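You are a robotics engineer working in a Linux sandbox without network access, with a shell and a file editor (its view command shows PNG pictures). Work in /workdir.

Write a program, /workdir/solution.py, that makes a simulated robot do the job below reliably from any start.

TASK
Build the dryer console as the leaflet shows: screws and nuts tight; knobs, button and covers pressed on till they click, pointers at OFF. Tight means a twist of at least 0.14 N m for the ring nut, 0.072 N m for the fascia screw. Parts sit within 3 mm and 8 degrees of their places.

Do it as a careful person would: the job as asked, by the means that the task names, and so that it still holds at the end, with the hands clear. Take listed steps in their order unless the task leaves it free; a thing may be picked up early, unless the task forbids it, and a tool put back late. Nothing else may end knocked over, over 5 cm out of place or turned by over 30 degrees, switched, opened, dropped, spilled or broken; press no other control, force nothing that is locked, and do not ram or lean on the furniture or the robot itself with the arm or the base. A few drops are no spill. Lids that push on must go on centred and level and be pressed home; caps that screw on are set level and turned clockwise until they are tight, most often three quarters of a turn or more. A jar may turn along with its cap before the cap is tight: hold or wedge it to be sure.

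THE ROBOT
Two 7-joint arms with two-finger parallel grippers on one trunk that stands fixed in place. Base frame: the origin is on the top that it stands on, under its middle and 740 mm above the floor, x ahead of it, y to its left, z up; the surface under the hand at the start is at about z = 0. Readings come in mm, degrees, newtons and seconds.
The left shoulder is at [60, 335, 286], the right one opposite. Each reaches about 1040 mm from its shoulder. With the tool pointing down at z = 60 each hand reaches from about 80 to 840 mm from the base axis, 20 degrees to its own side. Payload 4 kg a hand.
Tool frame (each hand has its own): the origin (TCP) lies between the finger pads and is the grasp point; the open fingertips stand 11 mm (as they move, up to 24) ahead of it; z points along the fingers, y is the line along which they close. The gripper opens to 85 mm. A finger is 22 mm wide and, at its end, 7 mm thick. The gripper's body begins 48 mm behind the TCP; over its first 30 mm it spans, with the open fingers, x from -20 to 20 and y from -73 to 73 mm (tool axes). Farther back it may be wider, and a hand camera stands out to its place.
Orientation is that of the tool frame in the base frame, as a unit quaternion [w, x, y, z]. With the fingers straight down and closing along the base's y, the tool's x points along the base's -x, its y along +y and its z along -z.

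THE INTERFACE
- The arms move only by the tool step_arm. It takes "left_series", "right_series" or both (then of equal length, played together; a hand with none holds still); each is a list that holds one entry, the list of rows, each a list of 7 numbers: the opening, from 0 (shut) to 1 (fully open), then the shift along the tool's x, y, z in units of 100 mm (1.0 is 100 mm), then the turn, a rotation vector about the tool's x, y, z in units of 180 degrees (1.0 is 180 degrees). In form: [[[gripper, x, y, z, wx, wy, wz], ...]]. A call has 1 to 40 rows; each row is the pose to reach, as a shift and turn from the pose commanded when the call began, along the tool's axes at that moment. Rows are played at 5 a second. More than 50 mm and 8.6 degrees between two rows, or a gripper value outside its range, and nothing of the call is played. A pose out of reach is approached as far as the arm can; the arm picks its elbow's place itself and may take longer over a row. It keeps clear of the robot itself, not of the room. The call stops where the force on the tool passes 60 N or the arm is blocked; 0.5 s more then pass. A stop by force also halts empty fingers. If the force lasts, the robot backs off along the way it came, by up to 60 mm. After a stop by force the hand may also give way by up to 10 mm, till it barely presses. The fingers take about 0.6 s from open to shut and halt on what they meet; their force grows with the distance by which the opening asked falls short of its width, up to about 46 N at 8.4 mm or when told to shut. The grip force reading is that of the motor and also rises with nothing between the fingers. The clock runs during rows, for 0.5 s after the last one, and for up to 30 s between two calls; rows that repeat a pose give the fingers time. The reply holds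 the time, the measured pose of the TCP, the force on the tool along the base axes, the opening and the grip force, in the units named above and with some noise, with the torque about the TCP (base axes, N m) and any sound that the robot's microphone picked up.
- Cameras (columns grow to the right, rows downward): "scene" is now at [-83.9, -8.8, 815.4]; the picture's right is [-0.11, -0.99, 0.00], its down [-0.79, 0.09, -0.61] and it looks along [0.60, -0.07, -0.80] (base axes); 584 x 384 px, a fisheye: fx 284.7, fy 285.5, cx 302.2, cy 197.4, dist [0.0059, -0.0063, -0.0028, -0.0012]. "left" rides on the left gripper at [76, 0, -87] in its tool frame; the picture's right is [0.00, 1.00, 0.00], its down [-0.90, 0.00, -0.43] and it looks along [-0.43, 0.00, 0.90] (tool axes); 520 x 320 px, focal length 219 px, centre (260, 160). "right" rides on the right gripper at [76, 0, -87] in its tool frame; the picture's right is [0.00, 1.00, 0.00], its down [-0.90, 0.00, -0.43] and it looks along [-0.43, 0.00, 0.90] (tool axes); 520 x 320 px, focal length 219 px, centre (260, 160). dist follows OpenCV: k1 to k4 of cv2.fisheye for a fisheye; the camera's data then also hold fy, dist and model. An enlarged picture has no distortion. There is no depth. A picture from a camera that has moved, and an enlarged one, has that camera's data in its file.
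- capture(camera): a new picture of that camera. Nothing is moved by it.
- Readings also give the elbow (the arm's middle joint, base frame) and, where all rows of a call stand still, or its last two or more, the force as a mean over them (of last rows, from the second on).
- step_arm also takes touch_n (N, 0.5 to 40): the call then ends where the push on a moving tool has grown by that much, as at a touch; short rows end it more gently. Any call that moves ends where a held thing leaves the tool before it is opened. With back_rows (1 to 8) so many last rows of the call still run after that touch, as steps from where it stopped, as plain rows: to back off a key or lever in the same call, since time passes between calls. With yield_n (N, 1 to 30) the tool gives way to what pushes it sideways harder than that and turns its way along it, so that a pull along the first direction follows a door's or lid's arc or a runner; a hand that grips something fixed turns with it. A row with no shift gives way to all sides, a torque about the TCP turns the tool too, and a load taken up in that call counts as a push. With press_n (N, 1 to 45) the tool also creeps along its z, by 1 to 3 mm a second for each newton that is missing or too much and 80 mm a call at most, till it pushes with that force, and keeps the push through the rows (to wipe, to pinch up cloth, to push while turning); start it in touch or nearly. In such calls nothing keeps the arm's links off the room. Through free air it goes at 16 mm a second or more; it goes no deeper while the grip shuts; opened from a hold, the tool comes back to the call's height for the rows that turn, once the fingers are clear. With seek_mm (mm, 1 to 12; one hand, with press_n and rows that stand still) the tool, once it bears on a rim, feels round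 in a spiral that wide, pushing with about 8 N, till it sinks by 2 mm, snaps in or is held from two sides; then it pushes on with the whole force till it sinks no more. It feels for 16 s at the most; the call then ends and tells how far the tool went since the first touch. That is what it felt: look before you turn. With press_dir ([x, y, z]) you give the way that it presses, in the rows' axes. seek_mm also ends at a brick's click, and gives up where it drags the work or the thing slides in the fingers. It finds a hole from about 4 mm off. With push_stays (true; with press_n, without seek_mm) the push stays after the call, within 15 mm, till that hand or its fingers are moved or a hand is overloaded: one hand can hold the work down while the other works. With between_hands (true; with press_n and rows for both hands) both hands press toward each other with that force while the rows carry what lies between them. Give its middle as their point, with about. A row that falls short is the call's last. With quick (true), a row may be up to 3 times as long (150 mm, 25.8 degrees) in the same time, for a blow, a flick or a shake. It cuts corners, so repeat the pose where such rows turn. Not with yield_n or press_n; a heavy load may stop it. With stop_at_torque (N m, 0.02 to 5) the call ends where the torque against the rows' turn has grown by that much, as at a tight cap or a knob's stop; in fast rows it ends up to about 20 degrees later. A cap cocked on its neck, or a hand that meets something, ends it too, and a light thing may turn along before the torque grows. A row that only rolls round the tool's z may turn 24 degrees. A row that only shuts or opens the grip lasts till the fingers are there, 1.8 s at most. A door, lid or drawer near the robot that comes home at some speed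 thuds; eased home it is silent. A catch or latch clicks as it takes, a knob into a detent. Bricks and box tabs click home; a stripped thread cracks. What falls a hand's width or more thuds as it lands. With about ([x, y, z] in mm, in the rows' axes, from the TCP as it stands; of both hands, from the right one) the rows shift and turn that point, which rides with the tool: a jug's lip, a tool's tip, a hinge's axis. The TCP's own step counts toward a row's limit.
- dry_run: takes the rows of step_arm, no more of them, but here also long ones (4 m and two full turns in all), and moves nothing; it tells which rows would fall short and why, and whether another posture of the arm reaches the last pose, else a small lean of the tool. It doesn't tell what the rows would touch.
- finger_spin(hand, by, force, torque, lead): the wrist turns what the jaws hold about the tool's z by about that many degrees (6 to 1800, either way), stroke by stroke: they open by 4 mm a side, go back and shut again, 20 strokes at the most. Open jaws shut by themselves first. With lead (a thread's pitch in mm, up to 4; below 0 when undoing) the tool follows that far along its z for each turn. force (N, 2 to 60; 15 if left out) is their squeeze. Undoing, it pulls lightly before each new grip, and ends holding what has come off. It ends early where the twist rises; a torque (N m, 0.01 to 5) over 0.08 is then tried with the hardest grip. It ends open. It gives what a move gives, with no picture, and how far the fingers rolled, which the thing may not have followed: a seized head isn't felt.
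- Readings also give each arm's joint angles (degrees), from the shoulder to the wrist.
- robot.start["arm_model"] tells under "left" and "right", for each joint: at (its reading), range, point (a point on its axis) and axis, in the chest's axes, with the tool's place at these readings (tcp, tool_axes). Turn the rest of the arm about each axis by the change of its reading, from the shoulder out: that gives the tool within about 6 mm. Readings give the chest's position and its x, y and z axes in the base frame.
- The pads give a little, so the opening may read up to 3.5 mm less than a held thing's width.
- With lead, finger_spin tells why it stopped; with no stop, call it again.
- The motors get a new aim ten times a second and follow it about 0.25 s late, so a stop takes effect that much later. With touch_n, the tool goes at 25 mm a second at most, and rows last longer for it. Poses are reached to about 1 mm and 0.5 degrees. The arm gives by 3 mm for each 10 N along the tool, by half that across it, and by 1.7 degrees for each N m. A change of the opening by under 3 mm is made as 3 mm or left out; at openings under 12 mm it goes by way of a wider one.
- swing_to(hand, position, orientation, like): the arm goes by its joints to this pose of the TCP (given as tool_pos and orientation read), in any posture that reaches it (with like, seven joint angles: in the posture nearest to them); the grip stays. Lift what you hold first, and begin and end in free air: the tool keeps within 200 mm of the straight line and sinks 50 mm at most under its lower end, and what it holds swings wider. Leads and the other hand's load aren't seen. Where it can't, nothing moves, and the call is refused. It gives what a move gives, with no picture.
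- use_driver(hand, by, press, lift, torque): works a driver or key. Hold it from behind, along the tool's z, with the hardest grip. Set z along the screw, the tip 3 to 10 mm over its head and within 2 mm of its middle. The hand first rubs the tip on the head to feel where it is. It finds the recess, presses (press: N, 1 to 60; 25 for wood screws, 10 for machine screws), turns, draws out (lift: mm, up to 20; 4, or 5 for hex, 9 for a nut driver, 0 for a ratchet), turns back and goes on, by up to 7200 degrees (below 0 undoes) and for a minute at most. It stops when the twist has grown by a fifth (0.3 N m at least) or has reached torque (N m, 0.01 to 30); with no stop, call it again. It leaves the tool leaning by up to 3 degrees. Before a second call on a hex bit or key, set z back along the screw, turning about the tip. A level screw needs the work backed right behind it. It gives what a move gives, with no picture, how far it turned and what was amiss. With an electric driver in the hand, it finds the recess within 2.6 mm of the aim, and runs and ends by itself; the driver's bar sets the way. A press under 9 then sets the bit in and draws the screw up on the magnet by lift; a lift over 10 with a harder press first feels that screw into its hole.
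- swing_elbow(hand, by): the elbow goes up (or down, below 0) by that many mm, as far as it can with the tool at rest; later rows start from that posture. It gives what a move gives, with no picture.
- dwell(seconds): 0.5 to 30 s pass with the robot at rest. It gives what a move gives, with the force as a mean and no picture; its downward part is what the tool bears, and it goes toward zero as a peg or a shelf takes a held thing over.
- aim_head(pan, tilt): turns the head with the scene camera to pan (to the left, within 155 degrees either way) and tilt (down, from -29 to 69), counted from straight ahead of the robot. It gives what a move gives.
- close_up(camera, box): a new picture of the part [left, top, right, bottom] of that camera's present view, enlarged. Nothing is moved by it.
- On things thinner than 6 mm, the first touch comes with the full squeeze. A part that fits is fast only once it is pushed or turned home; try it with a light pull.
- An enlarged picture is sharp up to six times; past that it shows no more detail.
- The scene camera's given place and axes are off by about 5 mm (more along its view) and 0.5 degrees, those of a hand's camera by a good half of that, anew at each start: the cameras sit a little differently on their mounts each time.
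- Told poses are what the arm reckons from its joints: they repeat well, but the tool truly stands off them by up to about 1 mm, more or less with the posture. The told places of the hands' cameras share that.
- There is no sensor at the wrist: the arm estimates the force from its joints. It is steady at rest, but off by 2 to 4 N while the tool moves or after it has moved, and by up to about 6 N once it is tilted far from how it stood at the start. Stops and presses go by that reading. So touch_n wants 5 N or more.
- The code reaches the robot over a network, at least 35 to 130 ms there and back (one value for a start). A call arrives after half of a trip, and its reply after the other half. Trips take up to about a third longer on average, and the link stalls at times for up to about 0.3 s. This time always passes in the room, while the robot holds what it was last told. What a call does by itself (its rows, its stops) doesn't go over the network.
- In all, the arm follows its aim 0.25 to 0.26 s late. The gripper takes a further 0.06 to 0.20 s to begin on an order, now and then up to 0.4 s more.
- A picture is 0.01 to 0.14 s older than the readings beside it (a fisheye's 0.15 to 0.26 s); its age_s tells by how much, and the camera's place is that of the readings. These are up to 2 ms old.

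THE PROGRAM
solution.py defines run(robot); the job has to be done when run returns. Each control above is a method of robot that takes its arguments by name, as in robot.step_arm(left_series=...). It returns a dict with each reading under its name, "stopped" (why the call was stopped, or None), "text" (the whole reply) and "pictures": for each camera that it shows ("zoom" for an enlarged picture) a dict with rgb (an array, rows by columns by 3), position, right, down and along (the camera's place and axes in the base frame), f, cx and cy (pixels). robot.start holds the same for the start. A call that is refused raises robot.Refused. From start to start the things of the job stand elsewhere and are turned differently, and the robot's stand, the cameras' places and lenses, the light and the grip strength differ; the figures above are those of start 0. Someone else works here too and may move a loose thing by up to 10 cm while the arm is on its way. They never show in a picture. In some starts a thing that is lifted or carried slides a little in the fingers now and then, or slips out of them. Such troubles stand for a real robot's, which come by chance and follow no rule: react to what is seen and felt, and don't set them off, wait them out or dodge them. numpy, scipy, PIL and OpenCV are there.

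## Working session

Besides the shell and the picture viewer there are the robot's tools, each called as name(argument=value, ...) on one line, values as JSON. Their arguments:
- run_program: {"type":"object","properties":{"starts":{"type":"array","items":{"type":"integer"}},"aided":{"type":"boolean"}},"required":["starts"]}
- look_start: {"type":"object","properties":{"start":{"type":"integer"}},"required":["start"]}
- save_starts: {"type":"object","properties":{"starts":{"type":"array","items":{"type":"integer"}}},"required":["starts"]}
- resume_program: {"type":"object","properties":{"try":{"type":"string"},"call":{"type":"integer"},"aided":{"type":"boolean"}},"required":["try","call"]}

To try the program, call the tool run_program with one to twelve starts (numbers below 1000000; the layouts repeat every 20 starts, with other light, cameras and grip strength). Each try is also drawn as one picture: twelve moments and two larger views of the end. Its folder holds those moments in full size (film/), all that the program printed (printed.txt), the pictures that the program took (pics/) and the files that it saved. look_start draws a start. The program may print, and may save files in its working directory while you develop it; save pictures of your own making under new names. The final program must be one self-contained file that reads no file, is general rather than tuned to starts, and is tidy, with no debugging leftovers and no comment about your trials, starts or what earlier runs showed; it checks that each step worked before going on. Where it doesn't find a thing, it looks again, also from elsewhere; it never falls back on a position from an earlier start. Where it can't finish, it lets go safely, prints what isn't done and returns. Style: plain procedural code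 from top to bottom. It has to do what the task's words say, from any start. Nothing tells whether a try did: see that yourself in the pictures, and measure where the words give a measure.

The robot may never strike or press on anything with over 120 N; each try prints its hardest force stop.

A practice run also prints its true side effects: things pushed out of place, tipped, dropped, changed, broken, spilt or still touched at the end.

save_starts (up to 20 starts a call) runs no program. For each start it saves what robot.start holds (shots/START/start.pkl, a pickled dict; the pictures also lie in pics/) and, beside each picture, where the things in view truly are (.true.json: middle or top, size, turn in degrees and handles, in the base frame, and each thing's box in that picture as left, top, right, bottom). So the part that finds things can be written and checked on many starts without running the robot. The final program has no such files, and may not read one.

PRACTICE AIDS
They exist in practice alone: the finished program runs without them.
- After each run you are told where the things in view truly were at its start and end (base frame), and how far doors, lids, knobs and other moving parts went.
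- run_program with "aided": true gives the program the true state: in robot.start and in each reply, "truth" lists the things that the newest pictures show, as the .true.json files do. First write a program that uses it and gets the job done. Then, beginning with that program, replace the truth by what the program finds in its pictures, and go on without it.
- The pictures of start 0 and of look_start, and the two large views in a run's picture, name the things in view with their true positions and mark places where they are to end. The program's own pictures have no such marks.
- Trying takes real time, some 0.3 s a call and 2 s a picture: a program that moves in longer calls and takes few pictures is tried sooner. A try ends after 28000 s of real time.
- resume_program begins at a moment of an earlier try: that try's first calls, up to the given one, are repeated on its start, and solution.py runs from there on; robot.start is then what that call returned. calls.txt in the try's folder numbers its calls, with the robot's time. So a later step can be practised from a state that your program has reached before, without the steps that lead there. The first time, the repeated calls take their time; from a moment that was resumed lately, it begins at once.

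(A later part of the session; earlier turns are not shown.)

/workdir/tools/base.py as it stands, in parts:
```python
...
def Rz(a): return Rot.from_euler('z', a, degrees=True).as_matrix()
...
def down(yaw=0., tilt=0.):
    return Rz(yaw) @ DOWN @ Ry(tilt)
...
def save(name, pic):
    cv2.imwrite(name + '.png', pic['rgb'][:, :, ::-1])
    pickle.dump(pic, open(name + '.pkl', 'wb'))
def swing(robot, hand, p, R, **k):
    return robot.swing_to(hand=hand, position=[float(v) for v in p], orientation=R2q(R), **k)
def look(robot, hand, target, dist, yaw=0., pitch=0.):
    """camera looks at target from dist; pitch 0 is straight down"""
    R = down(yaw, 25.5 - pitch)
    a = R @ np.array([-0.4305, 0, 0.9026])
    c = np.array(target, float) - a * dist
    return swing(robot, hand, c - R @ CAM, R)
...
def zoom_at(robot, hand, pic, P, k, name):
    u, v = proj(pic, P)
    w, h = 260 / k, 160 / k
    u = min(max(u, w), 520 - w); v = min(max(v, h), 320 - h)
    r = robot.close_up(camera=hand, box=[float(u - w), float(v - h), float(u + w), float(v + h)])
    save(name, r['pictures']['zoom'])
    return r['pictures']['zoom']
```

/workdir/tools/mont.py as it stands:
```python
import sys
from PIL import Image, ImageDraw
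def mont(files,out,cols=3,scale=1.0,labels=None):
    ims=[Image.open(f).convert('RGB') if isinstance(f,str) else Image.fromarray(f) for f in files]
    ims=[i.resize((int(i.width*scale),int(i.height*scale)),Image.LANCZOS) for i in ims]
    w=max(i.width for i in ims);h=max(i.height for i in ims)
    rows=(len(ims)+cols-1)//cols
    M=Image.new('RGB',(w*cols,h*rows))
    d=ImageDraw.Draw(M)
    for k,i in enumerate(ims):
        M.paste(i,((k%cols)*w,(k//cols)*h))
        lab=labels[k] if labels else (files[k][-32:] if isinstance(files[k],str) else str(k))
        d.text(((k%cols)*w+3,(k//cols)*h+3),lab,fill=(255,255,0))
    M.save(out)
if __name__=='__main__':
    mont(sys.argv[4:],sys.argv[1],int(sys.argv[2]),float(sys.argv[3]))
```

View /workdir/view/b.png

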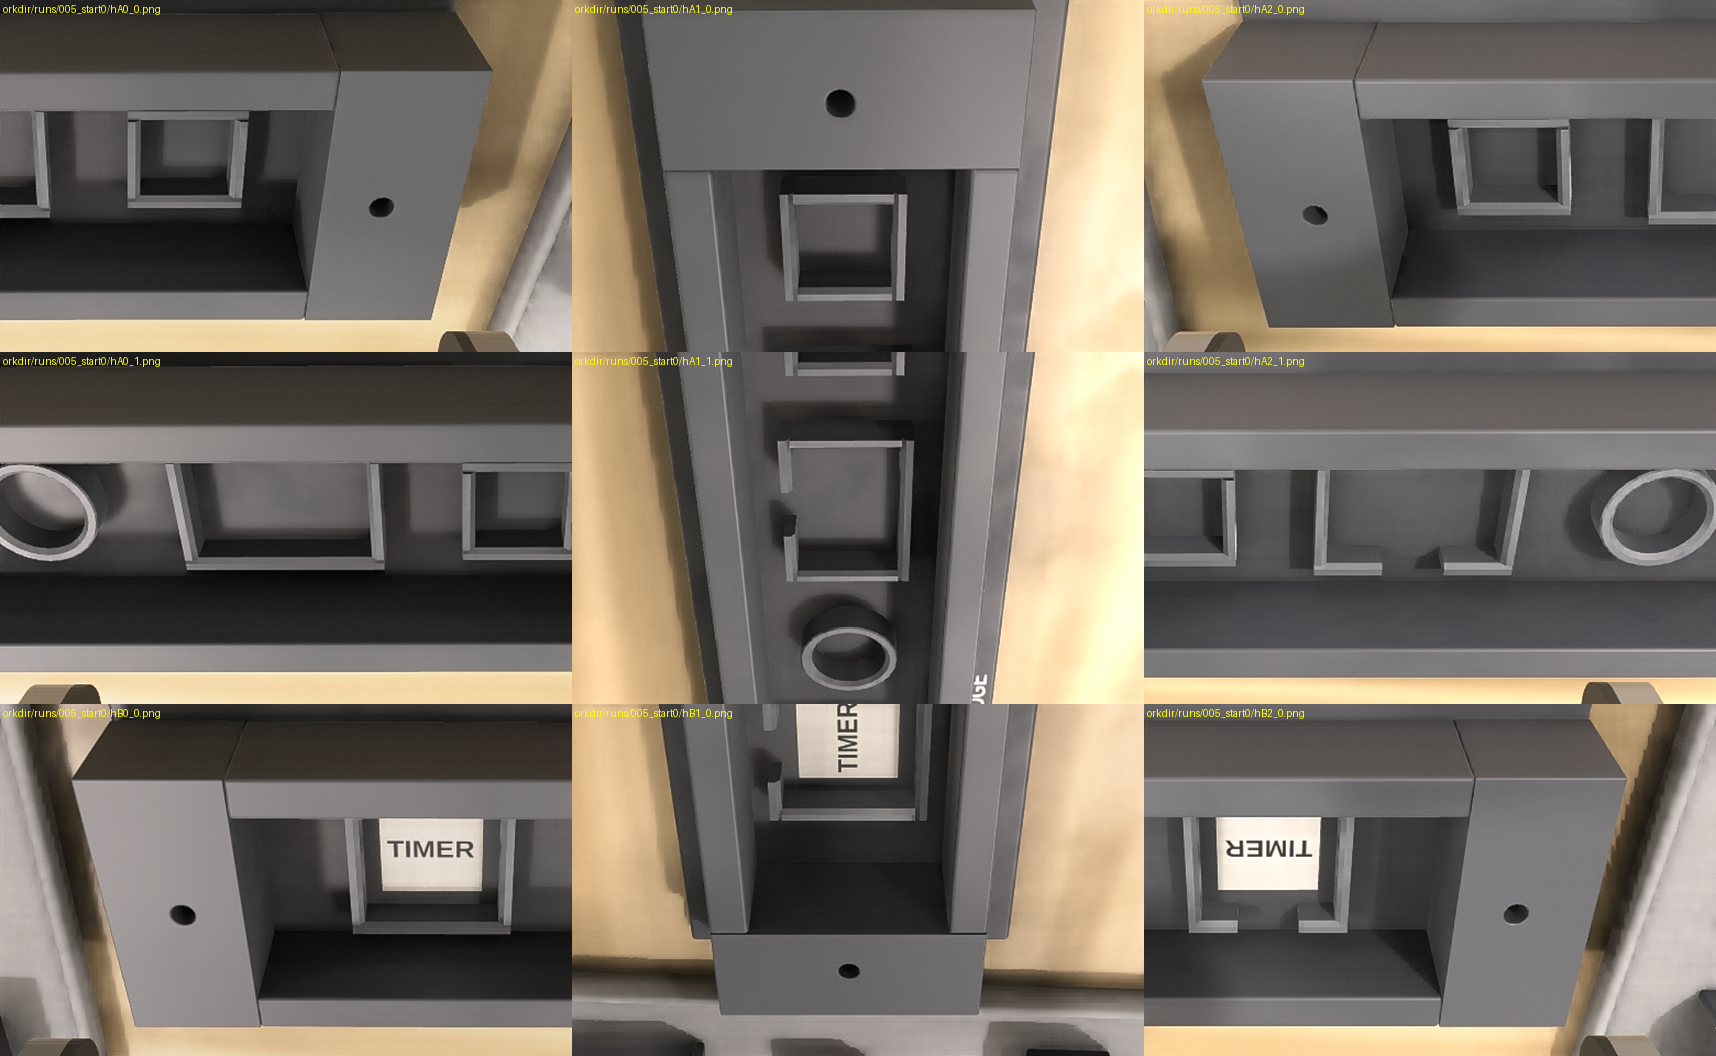

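View /workdir/view/a.png

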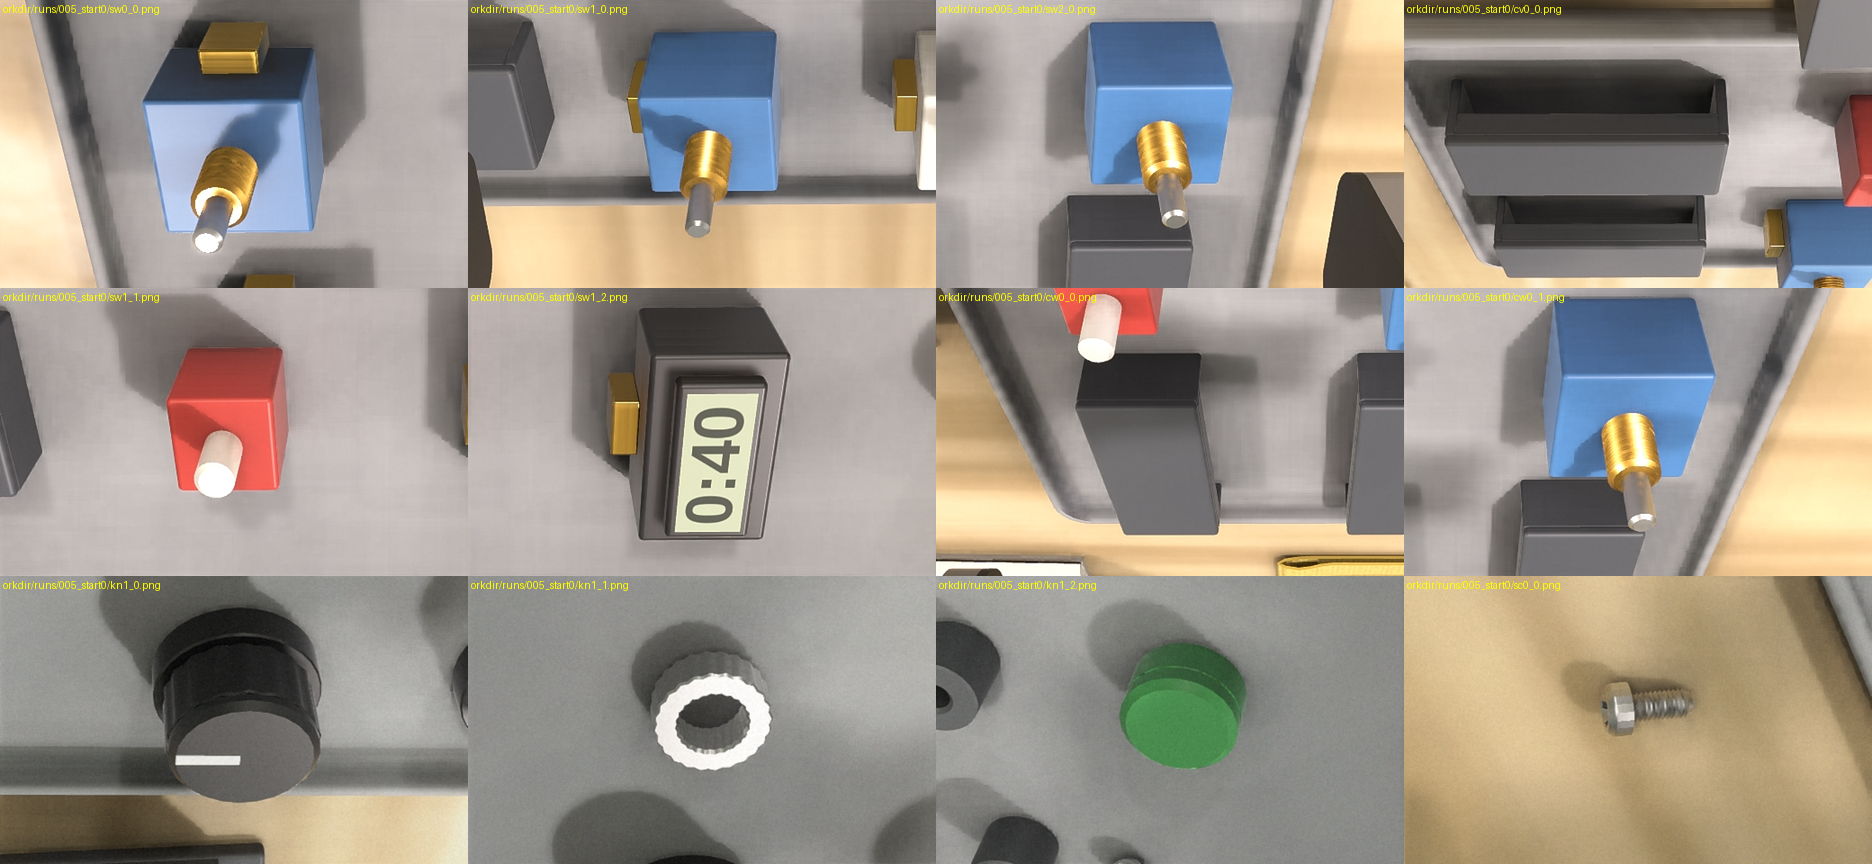

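```bash
cd /workdir; cat > tools/meas.py <<'E'
import numpy as np, cv2, pickle, glob, sys
sys.path.insert(0,'/workdir/tools')
from base import *
from mont import mont
def seg(a,b,n,trim=.1):
    a,b=np.array(a,float),np.array(b,float); s=np.linspace(trim,1-trim,n)[:,None]
    return np.c_[a+s*(b-a),np.tile((b-a)/np.linalg.norm(b-a),(n,1))]
def rect(cx,cy,hx,hy,z,nx=8,ny=8):
    return np.vstack([seg([cx-hx,cy+s*hy,z],[cx+hx,cy+s*hy,z],nx) for s in(-1,1)]+[seg([cx+s*hx,cy-hy,z],[cx+s*hx,cy+hy,z],ny) for s in(-1,1)])
def ring(cx,cy,r,z,n=24):
    a=np.arange(n)*2*np.pi/n
    return np.c_[cx+r*np.cos(a),cy+r*np.sin(a),z+0*a,-np.sin(a),np.cos(a),0*a]
def posts(cx,cy,hx,hy,z0,z1,n=5):
    return np.vstack([seg([cx+a*hx,cy+b*hy,z0],[cx+a*hx,cy+b*hy,z1],n) for a in(-1,1) for b in(-1,1)])
def sides(cx,cy,r,z0,z1,eye,n=5):
    d=eye[:2]-[cx,cy]; D=np.linalg.norm(d); a=np.arctan2(d[1],d[0]); b=np.arccos(min(r/D,1))
    return np.vstack([seg([cx+r*np.cos(a+s*b),cy+r*np.sin(a+s*b),z0],[cx+r*np.cos(a+s*b),cy+r*np.sin(a+s*b),z1],n) for s in(-1,1)])
def hidden(P,eye,boxes=(),cyls=(),m=.35):
    d=eye-P; h=np.zeros(len(P),bool); d=np.where(abs(d)<1e-9,1e-9,d)
    for x0,x1,y0,y1,z0,z1 in boxes:
        a=(np.array([x0,y0,z0])+m-P)/d; b=(np.array([x1,y1,z1])-m-P)/d
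        h|=np.maximum(np.minimum(a,b).max(1),0)<np.maximum(a,b).min(1)
    for x,y,r,z0,z1 in cyls:
        t0=np.clip((z0+m-P[:,2])/d[:,2],0,1); t1=np.clip((z1-m-P[:,2])/d[:,2],0,1); q=P[:,:2]-[x,y]
        t=np.clip(-(q*d[:,:2]).sum(1)/(d[:,:2]**2).sum(1),t0,t1)
        h|=(t1>t0)&(np.linalg.norm(q+t[:,None]*d[:,:2],axis=1)<r-m)
    return h
def load(pat):
    out=[]
    for f in sorted(glob.glob('/workdir/runs/'+pat+'.pkl')):
        p=pickle.load(open(f,'rb')); p['name']=f.split('/')[-1][:-4]
        A=np.c_[p['right'],p['down'],p['along']]; u,s,v=np.linalg.svd(A); p['A']=u@v
        p['im']=cv2.GaussianBlur(np.sqrt(p['rgb'].astype(np.float32)+6)*16,(0,0),.7); out.append(p)
    return out
def cam(p,v,key):
    g=lambda n:np.array([v.get(n+a,0.) for a in 'xyz'])
    A=p['A']@Rot.from_rotvec(np.radians(g('mr'))).as_matrix()
    A=Rot.from_rotvec(np.radians(g(key+'r'))).as_matrix()@A
    return p['position']+p['A']@g('mt')+g(key+'t'),A
def find(im,uv,n,reach):
    s=np.arange(-reach-1,reach+1.01,.5); t=np.c_[-n[:,1],n[:,0]]; pr=0
    for o in(-1.5,0,1.5):
        X=(uv+o*t)[:,None]+s[None,:,None]*n[:,None]-.5
        pr=pr+cv2.remap(im,X[...,0].astype(np.float32),X[...,1].astype(np.float32),cv2.INTER_CUBIC,borderMode=cv2.BORDER_REPLICATE)/3
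    g=np.linalg.norm(pr[:,2:]-pr[:,:-2],axis=2); s=s[1:-1]
    pk=(g[:,1:-1]>=g[:,2:])&(g[:,1:-1]>g[:,:-2])
    k=(g[:,1:-1]*pk*np.exp(-.5*(s[1:-1]/reach*1.3)**2)).argmax(1)+1; i=np.arange(len(g))
    a,b,c=g[i,k-1],g[i,k],g[i,k+1]
    return s[k]+.25*(a-c)/np.minimum(a-2*b+c,-1e-6),b*pk[i,k-1]
def fit(pics,model,v,sig,reaches=(3,2,1.5,1,.8,.6,.6),key=lambda p:p['name'].split('_')[0],vs=(.3,.04),show=None,cols=3):
    v=dict(v); sig=dict(sig)
    for p in pics:
        for a in 'xyz':
            for b,s in zip('tr',vs): v.setdefault(key(p)+b+a,0.); sig.setdefault(key(p)+b+a,s)
    names=list(sig); v0={n:(0. if n[-2:-1] in 'tr' and n[-1] in 'xyz' and len(n)>2 else v[n]) for n in names}
    def pr(p,v):
        c,A=cam(p,v,key(p)); R=Rz(v['yaw']); o=np.array([v['x'],v['y'],v['z']]); eye=R.T@(c-o)
        E,bx,cy=model(v,eye); Q=(E[:,:3]@R.T+o-c)@A; Q2=((E[:,:3]+.1*E[:,3:6])@R.T+o-c)@A
        f=lambda Q:Q[:,:2]/Q[:,2:]*p['f']+[p['cx'],p['cy']]
        return f(Q),f(Q2),Q[:,2],E,eye,bx,cy
    for reach in reaches:
        C=[]
        for p in pics:
            uv,uv2,z,E,eye,bx,cy=pr(p,v); t=uv2-uv; t/=np.linalg.norm(t,axis=1)[:,None]+1e-12; n=np.c_[-t[:,1],t[:,0]]
            ok=~hidden(E[:,:3],eye,bx,cy)&(uv>5).all(1)&(uv<[515,315]).all(1)&(z>0)
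            if ok.sum()<3: continue
            sc=p['f']/np.median(z[ok]); o,g=find(p['im'],uv[ok],n[ok],max(1.5,np.round(2*reach*sc)/2))
            C.append((p,ok,uv[ok]+o[:,None]*n[ok],n[ok],np.minimum(g/8,1)*(g>2.5),sc))
        def res(v): return np.concatenate([((pr(p,v)[0][ok]-q)*n).sum(1)/sc for p,ok,q,n,w,sc in C])
        W=np.concatenate([c[4] for c in C]); r0=res(v)
        J=np.stack([(res({**v,n:v[n]+.01})-r0)/.01 for n in names],1); S=np.array([sig[n] for n in names]); d=np.zeros(len(names))
        e0=np.array([v[n]-v0[n] for n in names])
        for it in range(8):
            w=W/(1+((r0+J@d)/(reach*.3))**2)/.3**2; Hh=J.T@(J*w[:,None])+np.diag(S**-2.)
            d=-np.linalg.solve(Hh,J.T@(w*r0)+e0/S**2)
        for n,x in zip(names,d): v[n]+=x
    sd=np.sqrt(np.diag(np.linalg.inv(Hh))); keys=tuple(key(p) for p in pics)
    print('med res %.3f'%np.median(abs((r0+J@d)[W>.5])),' '.join(f'{n}={v[n]:.2f}'+(f'(±{s:.1f})' if s>.15 else '') for n,s in zip(names,sd) if not (n[:-2] in keys)))
    if show:
        ims=[]
        for p,ok,q,n,w,sc in [C[i] for i in show]:
            im=cv2.resize(p['rgb'],None,fx=1.2,fy=1.2,interpolation=cv2.INTER_CUBIC)
            for u in pr(p,v)[0][ok]: cv2.circle(im,tuple(int(x) for x in (u*1.2-.5)*16),16,(255,0,0),-1,cv2.LINE_AA,4)
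            ims.append(im)
        mont(ims,'/workdir/view/a.png',cols)
    return v
E
cat > tools/m1.py <<'E'
from meas import *
def fascia(v,eye):
    E=[rect(0,0,222,29,5,120,12)]
    for k in 'abc': E.append(ring(v['X'+k],0,v['rb'],5))
    E+= [ring(v['Xs'],0,v['rs'],5),ring(v['Xp'],0,v['rh'],5,16),ring(v['Xm'],0,v['rh'],5,16),rect(v['Xw'],0,v['wx'],v['wy'],5)]
    return np.vstack(E),[],[]
v=dict(x=673,y=-126,z=16,yaw=93,Xa=-156,Xb=-84,Xc=-12,Xs=166,Xp=211,Xm=-211,Xw=106,wx=19,wy=10,rb=6.8,rs=5,rh=3)
v=fit(load('004*/fa[0-3]'),fascia,v,{k:5 for k in v},reaches=(5,4,3,2,1.5,1,.8,.6),key=lambda p:'FA',vs=(.01,.5))
def housing(v,eye):
    h=v['h'];E=[rect(0,0,230,v['wo'],h,150,14),rect(0,0,v['li'],v['wi'],h,140,10),ring(v['Xp'],0,v['rh'],h,20),ring(v['Xm'],0,v['rh'],h,20)]
    E+=[seg([-230,s*48,v['zb']],[230,s*48,v['zb']],100) for s in(-1,1)]
    for k in 'abc': E+=[rect(v['X'+k],0,v['lab'],v['lab'],v['zb']),rect(v['X'+k],0,v['po'],v['po'],v['zp']),rect(v['X'+k],0,v['pi'],v['pi'],v['zp'])]
    E+=[ring(v['Xz'],0,v['zo'],v['zp'],30),ring(v['Xz'],0,v['zi'],v['zp'],30)]
    E+=[rect(v['Xw'],0,v['dox'],v['doy'],v['zp']),rect(v['Xw'],0,v['dix'],v['diy'],v['zp']),rect(v['Xs'],0,v['so'],v['so'],v['zp']),rect(v['Xs'],0,v['si'],v['si'],v['zp'])]
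    return np.vstack(E),[(-230,230,v['wi'],v['wo'],0,h),(-230,230,-v['wo'],-v['wi'],0,h),(v['li'],230,-35,35,0,h),(-230,-v['li'],-35,35,0,h)],[]
w=dict(x=508,y=-134,z=0,yaw=99,h=33,wo=35,wi=26,li=199,Xp=v['Xp'],Xm=v['Xm'],rh=2.7,zb=4,lab=13,zp=13,po=20,pi=18,Xa=v['Xa'],Xb=v['Xb'],Xc=v['Xc'],Xz=46,zo=14,zi=12,Xw=v['Xw'],dox=25,doy=17,dix=23,diy=15,Xs=v['Xs'],so=14,si=12)
for a in 'xyz': w['mt'+a]=0;w['mr'+a]=0
P=load('005*/h[AB]?_?')+load('004*/ho[0-4]')
key=lambda p:'HO' if p['name'][:2]=='ho' else p['name'].split('_')[0]
s={k:3 for k in w if k[:2]=='mt'}|{k:.3 for k in w if k[:2]=='mr'}|dict(x=2,y=2,z=2,yaw=1)
w=fit(P,housing,w,s,reaches=(5,4,3,2),key=key)
s={k:1.5 for k in w if k[:2] not in('HO','hA','hB')}|s|dict(h=.01)
w=fit(P,housing,w,s,reaches=(2,1.5,1.5,1,1,.8,.6,.6),key=key,show=[0,2,3,8,12,14])
pickle.dump(w,open('/workdir/view/w.pkl','wb'))
E
cd tools; time python3 m1.py
```

```text
med res 0.073 x=670.61(±1.1) y=-123.73(±0.8) z=12.94 yaw=92.88(±0.5) Xa=-154.73(±0.2) Xb=-81.72(±0.3) Xc=-8.62(±0.3) Xs=166.67(±0.2) Xp=211.88 Xm=-219.06(±0.2) Xw=107.15(±0.2) wx=17.99 wy=10.03 rb=6.68 rs=3.78 rh=3.03
med res 0.293 mtx=2.11(±0.2) mty=0.54(±0.3) mtz=-1.46(±0.5) mrx=0.32 mry=-0.00 mrz=0.02 x=507.11 y=-132.30 z=-0.92(±0.6) yaw=99.22
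med res 0.101 x=507.37 y=-132.99 z=-0.40(±0.6) yaw=99.26 h=33.00 wo=35.70 wi=26.31 li=198.22 Xp=212.14 Xm=-217.59 rh=2.77 zb=3.84 lab=13.15 zp=13.34 po=20.58 pi=17.20 Xa=-155.38 Xb=-82.03 Xc=-8.81 Xz=48.21 zo=14.61 zi=11.34 Xw=108.16 dox=25.29 doy=17.62 dix=22.30 diy=14.26 Xs=168.09 so=14.59 si=11.30 mtx=2.13(±0.2) mrx=-0.48 mty=-2.70(±0.3) mry=0.04 mtz=-3.12(±0.5) mrz=-0.02
real	0m17.295s
user	0m18.625s
sys	0m0.144s
```

View /workdir/view/a.png

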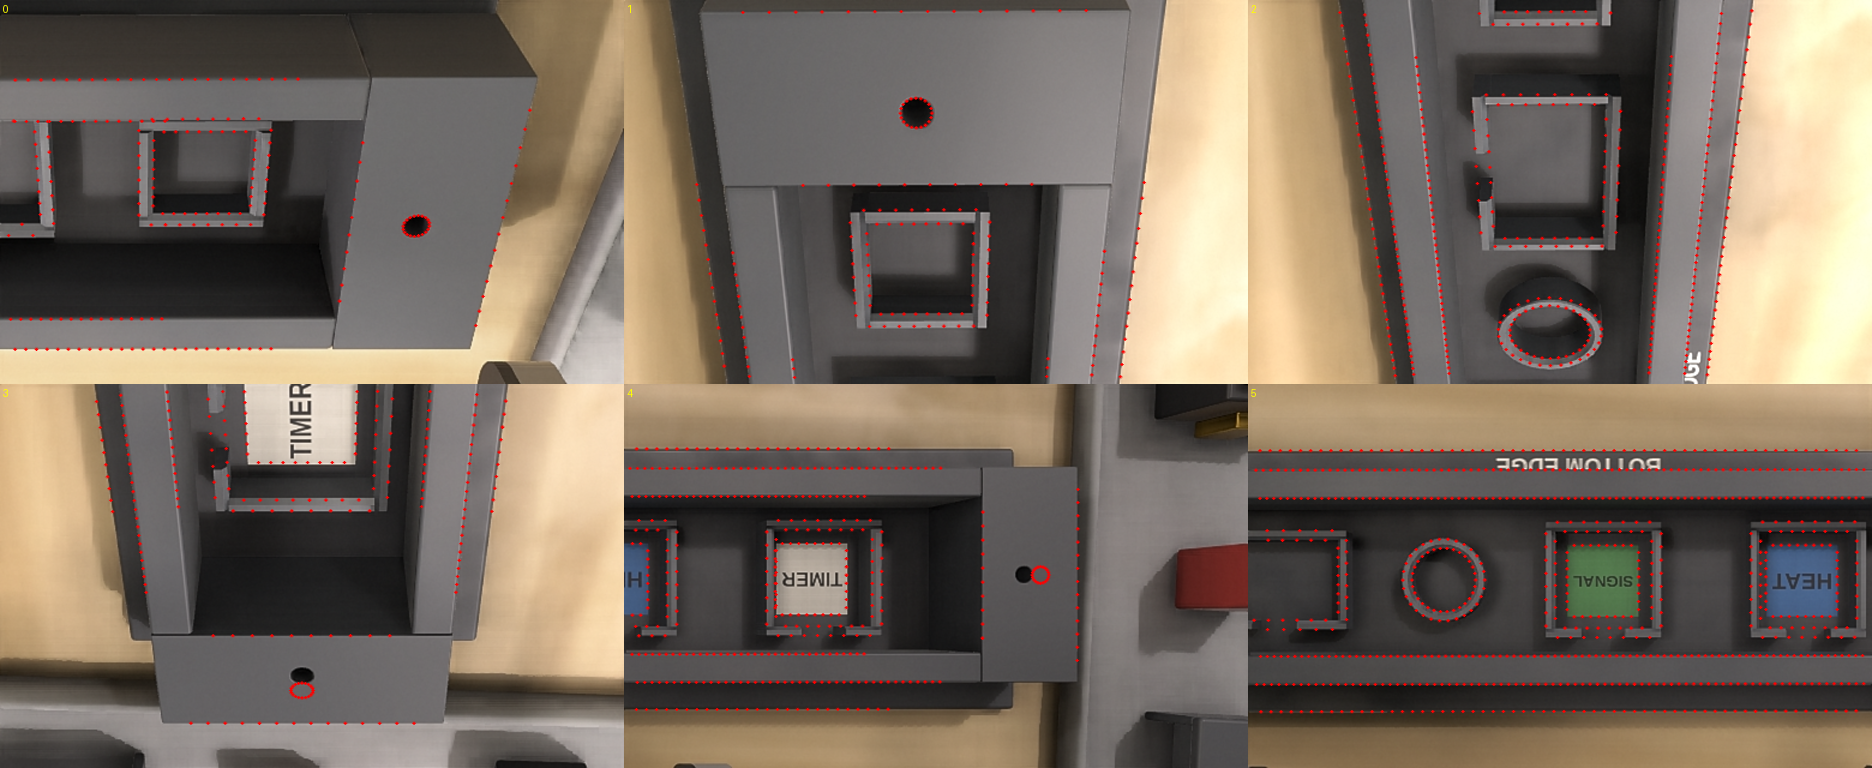

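```bash
cd /workdir/tools; cat > m2.py <<'E'
from meas import *
exec(open('m1.py').read().split('v=dict(x=673')[0])
exec('def housing'+open('m1.py').read().split('def housing')[1].split('w=dict')[0])
w=pickle.load(open('/workdir/view/w.pkl','rb')); w['Xm']=-212
P=load('005*/h[AB]?_?')+load('004*/ho[0-4]')
key=lambda p:'HO' if p['name'][:2]=='ho' else p['name'].split('_')[0]
s={k:1.5 for k in w if k[:2] not in('HO','hA','hB')}|{k:3 for k in w if k[:2]=='mt'}|{k:.3 for k in w if k[:2]=='mr'}|dict(h=.01,z=.7)
w=fit(P,housing,w,s,reaches=(1,.8,.6,.6),key=key)
M={k:w[k] for k in w if k[:2] in('mt','mr')}
pickle.dump(M,open('/workdir/view/M.pkl','wb'))
v=dict(x=673,y=-126,z=16,yaw=93,Xa=-155,Xb=-82,Xc=-9,Xs=168,Xp=212,Xm=-212,Xw=108,wx=18,wy=10,rb=6.7,rs=5,rh=3)
v=fit(load('004*/fa[0-3]'),fascia,v|M,{k:.01 for k in v}|dict(x=3,y=3,z=2,yaw=1),reaches=(4,3,2),key=lambda p:'FA',vs=(.01,.2))
v=fit(load('004*/fa[0-3]'),fascia,v,{k:2 for k in v if k[:2] not in('mt','mr','FA')},reaches=(1.5,1,.8,.6),key=lambda p:'FA',vs=(.01,.2))
def switch(v,eye):
    a=v['a'];h=v['h']
    return np.vstack([rect(0,0,a,a,h),rect(0,0,a,a,0),posts(0,0,a,a,0,h),sides(0,0,v['rb'],h,v['hb'],eye,8),ring(0,0,v['rb'],v['hb']),sides(0,0,v['rs'],v['hb'],v['hs']-1,eye),ring(0,0,v['rs']-.7,v['hs'],12),rect(0,a+3,v['tx'],3,v['tz'],5,3)]),[(-a,a,-a,a,0,h)],[(0,0,v['rb'],h,v['hb']),(0,0,v['rs'],h,v['hs']-1)]
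def go(P,m,v,fix=(),show=None,z=.3):
    v=fit(P,m,v|M,dict(x=3,y=3,yaw=1,z=z),reaches=(4,3,2))
    return fit(P,m,v,{k:2 for k in v if len(k)<4 and k[:2] not in('mt','mr') and k not in fix}|dict(z=z),reaches=(2,1.5,1.5,1,.8,.6,.6),show=show,cols=4)
from PIL import Image
ims=[]
def keep(): ims.append(np.array(Image.open('/workdir/view/a.png'))[:,:624*2])
go(load('005*/sw?_0')+load('005*/cw0_1'),switch,dict(x=563,y=-515,z=4,yaw=96,a=17,h=28,rb=6,hb=44,rs=3,hs=56,tx=7,tz=14),('hs',),[0,1]);keep()
def start(v,eye):
    a=v['a'];h=v['h']
    return np.vstack([rect(0,0,a,a,h),rect(0,0,a,a,0),posts(0,0,a,a,0,h),sides(0,0,v['rs'],h,v['hs']-1,eye),ring(0,0,v['rs']-.5,v['hs'],16)]),[(-a,a,-a,a,0,h)],[(0,0,v['rs'],h,v['hs']-1)]
go(load('005*/sw?_1'),start,dict(x=554,y=-431,z=4,yaw=96,a=11,h=27,rs=4.5,hs=43),('hs',),[0,1]);keep()
def disp(v,eye):
    a=v['a'];b=v['b'];h=v['h']
    return np.vstack([rect(0,0,a,b,h),rect(0,0,a,b,0),posts(0,0,a,b,0,h),rect(0,0,v['c'],v['d'],v['hs']),rect(0,0,v['e'],v['f'],v['hs'])]),[(-a,a,-b,b,0,h),(-v['c'],v['c'],-v['d'],v['d'],0,v['hs'])],[]
go(load('005*/sw?_2'),disp,dict(x=626,y=-423,z=4,yaw=96,a=22,b=14,h=28,c=17,d=9,e=15.5,f=7.3,hs=33),(),[0,1]);keep()
def cyl(v,eye):
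    return np.vstack([ring(0,0,v['r'],0),ring(0,0,v['rt'],v['h']),sides(0,0,v['r'],0,v['h']-1,eye,8)]),[],[(0,0,v['r'],0,v['h']-1)]
go(load('005*/sw?_3'),cyl,dict(x=697,y=-415,z=4,yaw=96,r=11,rt=10.3,h=26),(),[0,1]);keep()
def cover(v,eye):
    a=v['a'];b=v['b'];h=v['h']
    return np.vstack([rect(0,0,a,b,h,8,16),posts(0,0,a,b,0,h),seg([-a,b,0],[a,b,0],8),seg([-a,-b,0],[a,-b,0],8)]+[seg([s*a,-b,v['hu']],[s*a,b,v['hu']],12) for s in(-1,1)]+[seg([s*a,t*v['bi'],0],[s*a,t*v['bi'],v['hu']],8) for s in(-1,1) for t in(-1,1)]),[(-a,a,-b,b,v['hu'],h),(-a,a,v['bi'],b,0,h),(-a,a,-b,-v['bi'],0,h)],[]
go(load('005*/c[vw]0_0'),cover,dict(x=466,y=-438,z=4,yaw=96,a=18,b=40,h=22,hu=13,bi=36),(),[0,1]);keep()
M={}
def knob(v,eye):
    return np.vstack([ring(0,0,v['r'],0),ring(0,0,v['r'],v['hk']),ring(0,0,v['rt'],v['h']),sides(0,0,v['r'],0,v['hk'],eye,4),sides(0,0,v['rm'],v['hk'],v['h']-2,eye,8),rect(0,v['py'],v['pw'],v['pl'],v['h'],3,8)]),[],[(0,0,v['r'],0,v['hk']),(0,0,v['rm'],0,v['h']-2)]
P=load('005*/kn?_1')
def nut(v,eye):
    return np.vstack([ring(0,0,v['r'],0),ring(0,0,v['r'],v['h']),ring(0,0,v['ri'],v['h']),sides(0,0,v['r'],0,v['h'],eye,4)]),[],[(0,0,v['r'],0,v['h'])]
v=dict(x=496,y=223,z=4,yaw=95,r=10.7,ri=6.5,h=8,mtx=0,mty=0,mtz=0)
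v=fit(P,nut,v,dict(x=3,y=3,mtx=3,mty=3,mtz=3,z=.3),reaches=(6,5,4,3,2,1.5,1));M={k:v[k] for k in('mtx','mty','mtz')}
go(P,nut,dict(x=496,y=223,z=4,yaw=95,r=10.7,ri=6.5,h=8),(),[0,1]);keep()
go(load('005*/kn?_0'),knob,dict(x=501,y=166,z=4,yaw=95,r=17,hk=8,rt=14,rm=15,h=26,py=7,pw=1.3,pl=6),(),[0,1]);keep()
go(load('005*/kn?_2'),cyl,dict(x=412,y=203,z=4,yaw=95,r=11,rt=10,h=13),(),[0,1]);keep()
mont(ims,'/workdir/view/a.png',2,.75)
E
time python3 m2.py
```

```text
med res 0.101 x=507.36 y=-133.01 z=-0.35(±0.5) yaw=99.26 h=33.00 wo=35.70 wi=26.31 li=198.22 Xp=212.14 Xm=-212.18 rh=2.78 zb=3.84 lab=13.15 zp=13.36 po=20.58 pi=17.20 Xa=-155.36 Xb=-82.03 Xc=-8.81 Xz=48.22 zo=14.61 zi=11.34 Xw=108.16 dox=25.30 doy=17.62 dix=22.30 diy=14.25 Xs=168.09 so=14.59 si=11.29 mtx=2.12(±0.2) mrx=-0.48 mty=-2.68(±0.3) mry=0.04 mtz=-3.15(±0.4) mrz=-0.02
med res 0.098 x=672.41(±0.8) y=-125.09(±0.2) z=15.89 yaw=92.93(±0.2) Xa=-155.00 Xb=-82.00 Xc=-9.00 Xs=168.00 Xp=212.00 Xm=-212.00 Xw=107.99 wx=18.00 wy=10.00 rb=6.70 rs=5.00 rh=3.00
med res 0.071 x=672.70(±0.8) y=-125.44(±0.7) z=16.04 yaw=92.91(±0.2) Xa=-154.79(±0.2) Xb=-81.81(±0.2) Xc=-8.73(±0.3) Xs=168.15(±0.2) Xp=211.88 Xm=-211.76(±0.2) Xw=107.07(±0.2) wx=18.00 wy=10.03 rb=6.68 rs=5.20 rh=3.02
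med res 0.211 x=563.78(±0.2) y=-514.48(±0.2) yaw=96.66 z=2.78(±0.2)
med res 0.075 x=563.86(±0.2) y=-514.11(±0.2) z=3.32(±0.2) yaw=96.43 a=16.79 h=27.55 rb=5.97 hb=41.89 rs=2.96 tx=6.23 tz=15.88(±0.2)
med res 0.265 x=554.23(±0.2) y=-429.78(±0.2) yaw=96.30(±0.2) z=3.16(±0.2)
med res 0.100 x=554.32(±0.2) y=-429.70(±0.2) z=3.49(±0.2) yaw=96.44(±0.3) a=10.74 h=27.48(±0.2) rs=4.04
med res 0.448 x=626.05(±0.2) y=-421.68(±0.2) yaw=96.69 z=3.13(±0.2)
med res 0.052 x=625.99(±0.2) y=-421.50(±0.2) z=3.48(±0.2) yaw=96.55 a=21.83 b=13.51 h=27.67(±0.2) c=16.07 d=7.08 e=16.07 f=7.08 hs=33.32(±0.2)
med res 0.208 x=697.74(±0.2) y=-413.36(±0.2) yaw=96.00(±1.0) z=3.91(±0.2)
med res 0.051 x=697.69(±0.2) y=-413.29(±0.2) z=4.33(±0.2) yaw=96.00(±2.0) r=10.88 rt=11.03 h=24.30(±0.2)
med res 0.207 x=465.03(±0.3) y=-437.55(±0.3) yaw=96.72 z=3.29(±0.2)
med res 0.084 x=465.59(±0.3) y=-437.67(±0.3) z=3.58(±0.2) yaw=96.57 a=17.83 b=39.80 h=21.18(±0.2) hu=11.98(±0.2) bi=36.71
med res 0.381 x=498.96(±0.3) y=223.81(±0.3) mtx=-0.63(±0.2) mty=1.16(±0.3) mtz=-17.13(±1.5) z=3.86(±0.3)
med res 0.442 x=498.29(±0.2) y=224.29(±0.2) yaw=95.00(±1.0) z=3.50(±0.2)
med res 0.153 x=498.35(±0.2) y=224.01(±0.2) z=2.98(±0.2) yaw=95.00(±2.0) r=11.52 ri=6.88 h=7.55(±0.2)
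med res 0.558 x=501.96(±0.2) y=165.33(±0.2) yaw=93.75(±0.5) z=4.14(±0.2)
med res 0.102 x=502.48(±0.2) y=163.94(±0.2) z=3.86(±0.2) yaw=94.27(±0.5) r=17.94 hk=7.79(±0.3) rt=15.18 rm=15.66 h=25.95(±0.2) py=6.66 pw=0.00 pl=7.14
med res 0.600 x=408.74(±0.2) y=202.98(±0.2) yaw=95.00(±1.0) z=3.85(±0.2)
med res 0.089 x=408.30(±0.2) y=202.76(±0.2) z=3.06(±0.2) yaw=95.00(±2.0) r=11.71 rt=10.20 h=13.56(±0.2)
real	0m14.834s
user	0m15.028s
sys	0m0.235s
```

View /workdir/view/a.png

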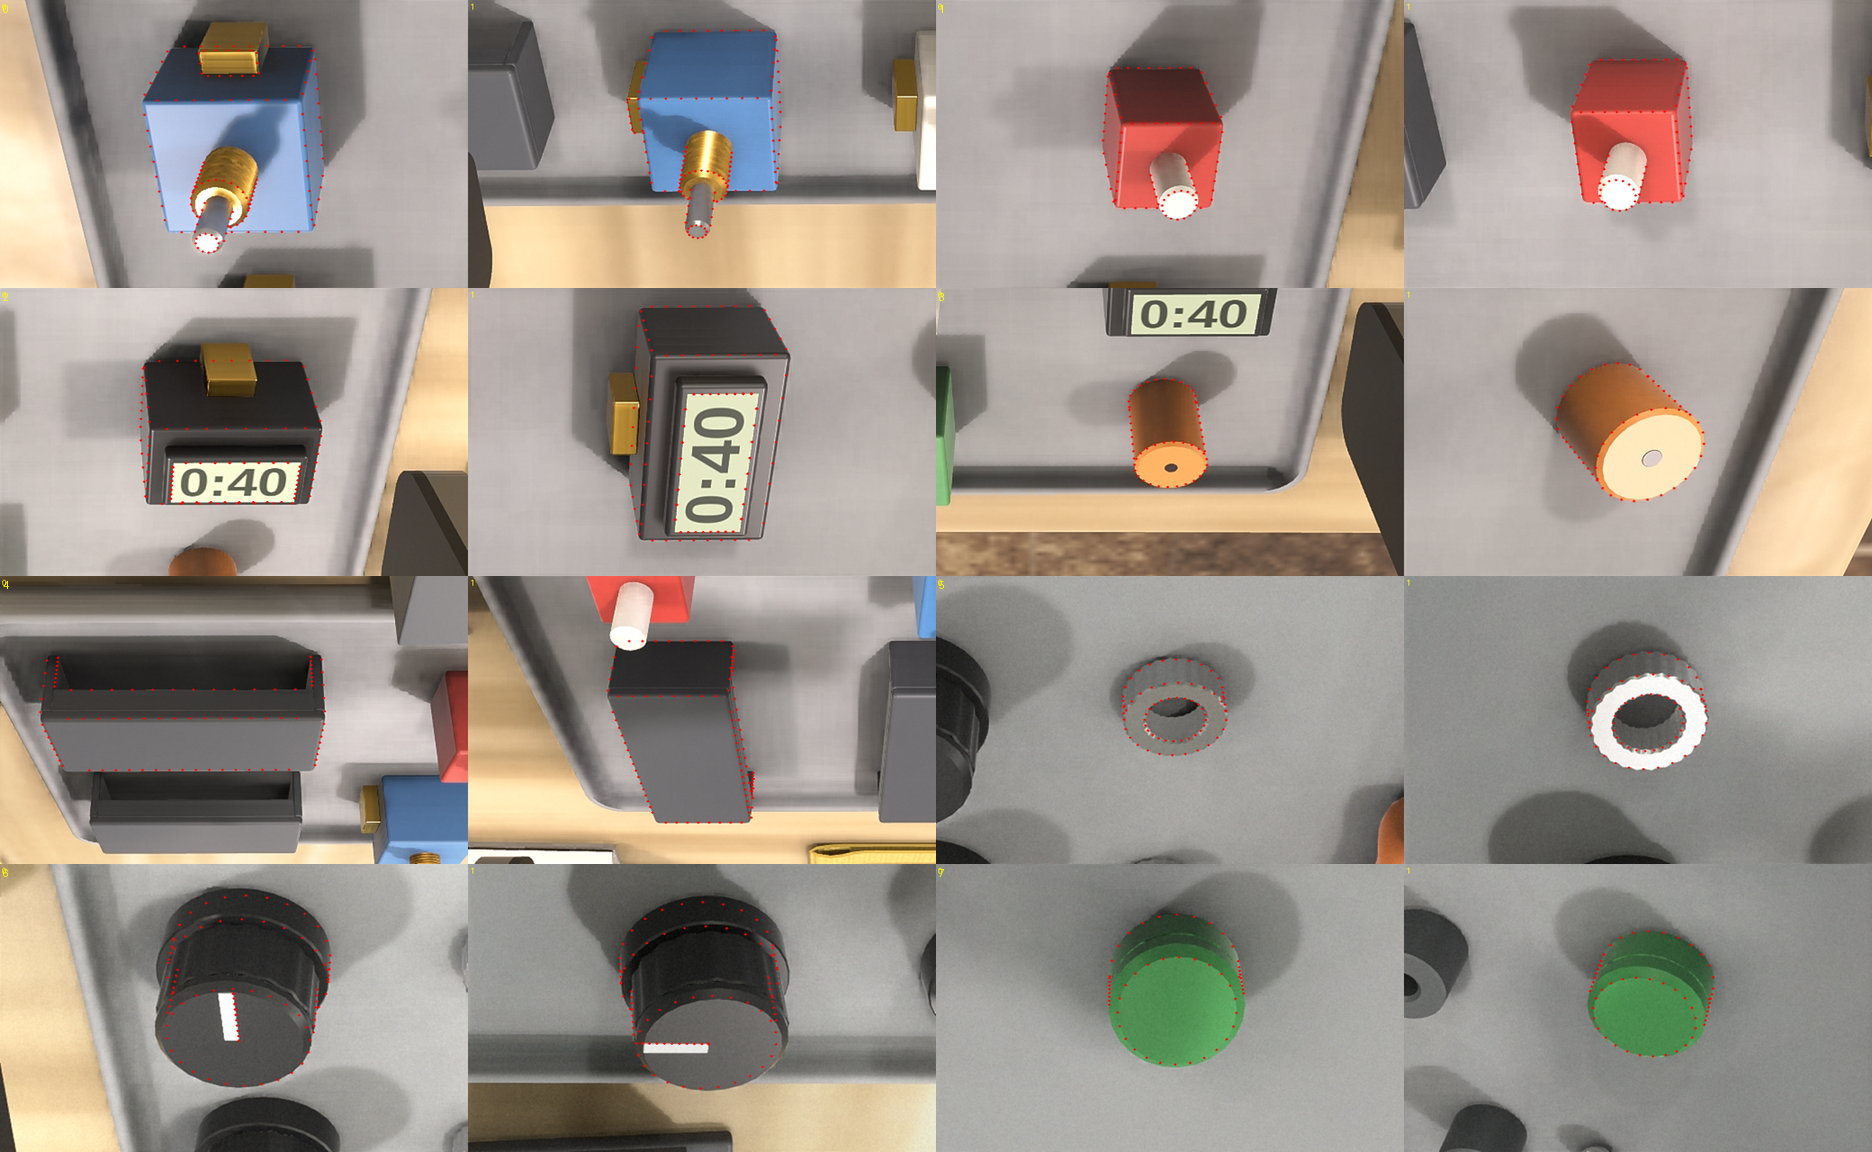

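```bash
cd /workdir; cat >> tools/base.py <<'E'
CMD={}
def goto(robot,hand,p,R,g,step=30.,ang=7.,hold=0,**k):
    p0,R0=CMD[hand]; p=np.array(p,float)
    d=R0.T@(p-p0); w=Rot.from_matrix(R0.T@R).as_rotvec(degrees=True)
    n=int(max(1,np.ceil(np.linalg.norm(d)/step),np.ceil(np.linalg.norm(w)/ang)))
    rows=[[g/85.]+list(d*(i+1)/n/100)+list(w*(i+1)/n/180) for i in range(n)]
    rows+=[rows[-1]]*hold
    r=robot.step_arm(**{hand+'_series':[[[float(x) for x in q] for q in rows]]},**k)
    CMD[hand]=(p,R) if not r['stopped'] else (np.array(r[hand+'_tool_pos']),R)
    return r
def sw(robot,hand,p,R,**k):
    r=swing(robot,hand,p,R,**k); CMD[hand]=(np.array(p,float),R); return r
def brief(r,h):
    print(r['time'],r['stopped'],r[h+'_tool_pos'],'F',r[h+'_force'],'T',r[h+'_wrist_torque'],'w',r[h+'_grip_width'],r[h+'_finger_force'],[k+':'+str(r[k]) for k in r if not k.startswith(('left_','right_','chest','head')) and k not in('text','time','stopped','truth','pictures')],list(r.get('pictures',{})))
E
cat tools/base.py > solution.py; cat >> solution.py <<'E'
def run(robot):
    for h,P in (('left',[200,200]),('right',[790,-330])):
        if h=='right': P=[400,-250]
        t=time.time()
        r=sw(robot,h,P+[330],down(0 if h=='left' else -90)); brief(r,h); R=CMD[h][1]
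        if h=='left': r=goto(robot,h,P+[120],R,85); brief(r,h); print(r['text'][-400:])
        else: r=sw(robot,h,[590,-250,200],down(0)); R=CMD[h][1]; r=goto(robot,h,[590,-250,60],R,85)
        print('t',time.time()-t)
        for g in (85,36,10):
            t=time.time()
            r=goto(robot,h,CMD[h][0],R,g,hold=3); brief(r,h); print('t',time.time()-t)
            for j,box in enumerate([[150,170,370,305]]+([[150,175,237,228],[283,175,370,228]] if g==85 else [[208,165,312,229]])):
                z=robot.close_up(camera=h,box=box)['pictures']['zoom']; z['w']=r[h+'_grip_width']; z['tcp']=r[h+'_tool_pos']; save(f'f{h[0]}{g}_{j}',z)
            print('t',time.time()-t)
        if h=='left':
            for g in (0,10,22,36,58,85):
                goto(robot,h,P+[32],R,g,hold=3)
                r=goto(robot,h,P+[5],R,g,step=1,touch_n=5); brief(r,h)
            r=goto(robot,h,P+[200],R,85); brief(r,h)
            a=np.radians(99); u=np.array([np.cos(a),np.sin(a),0]); H=np.array([508,-134,20.])
            for j,(y,pi) in enumerate([(9,35),(-81,35),(-171,35),(-130,0),(-81,50)]):
                try: look(robot,h,H+u*170,230,y,pi)
                except robot.Refused as e: print(y,e); continue
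                p=robot.capture(camera=h)['pictures'][h]
                zoom_at(robot,h,p,H+u*170,2.5,f'hL{j}_0')
            sw(robot,h,[450,300,300],down(0))
    sw(robot,h,[590,-350,250],down(0))
    look(robot,h,[470,-480,15],240,-84+180,55); p=robot.capture(camera=h)['pictures'][h]; zoom_at(robot,h,p,[470,-480,15],2.5,'cx')
E
```

```text
(no output)
```

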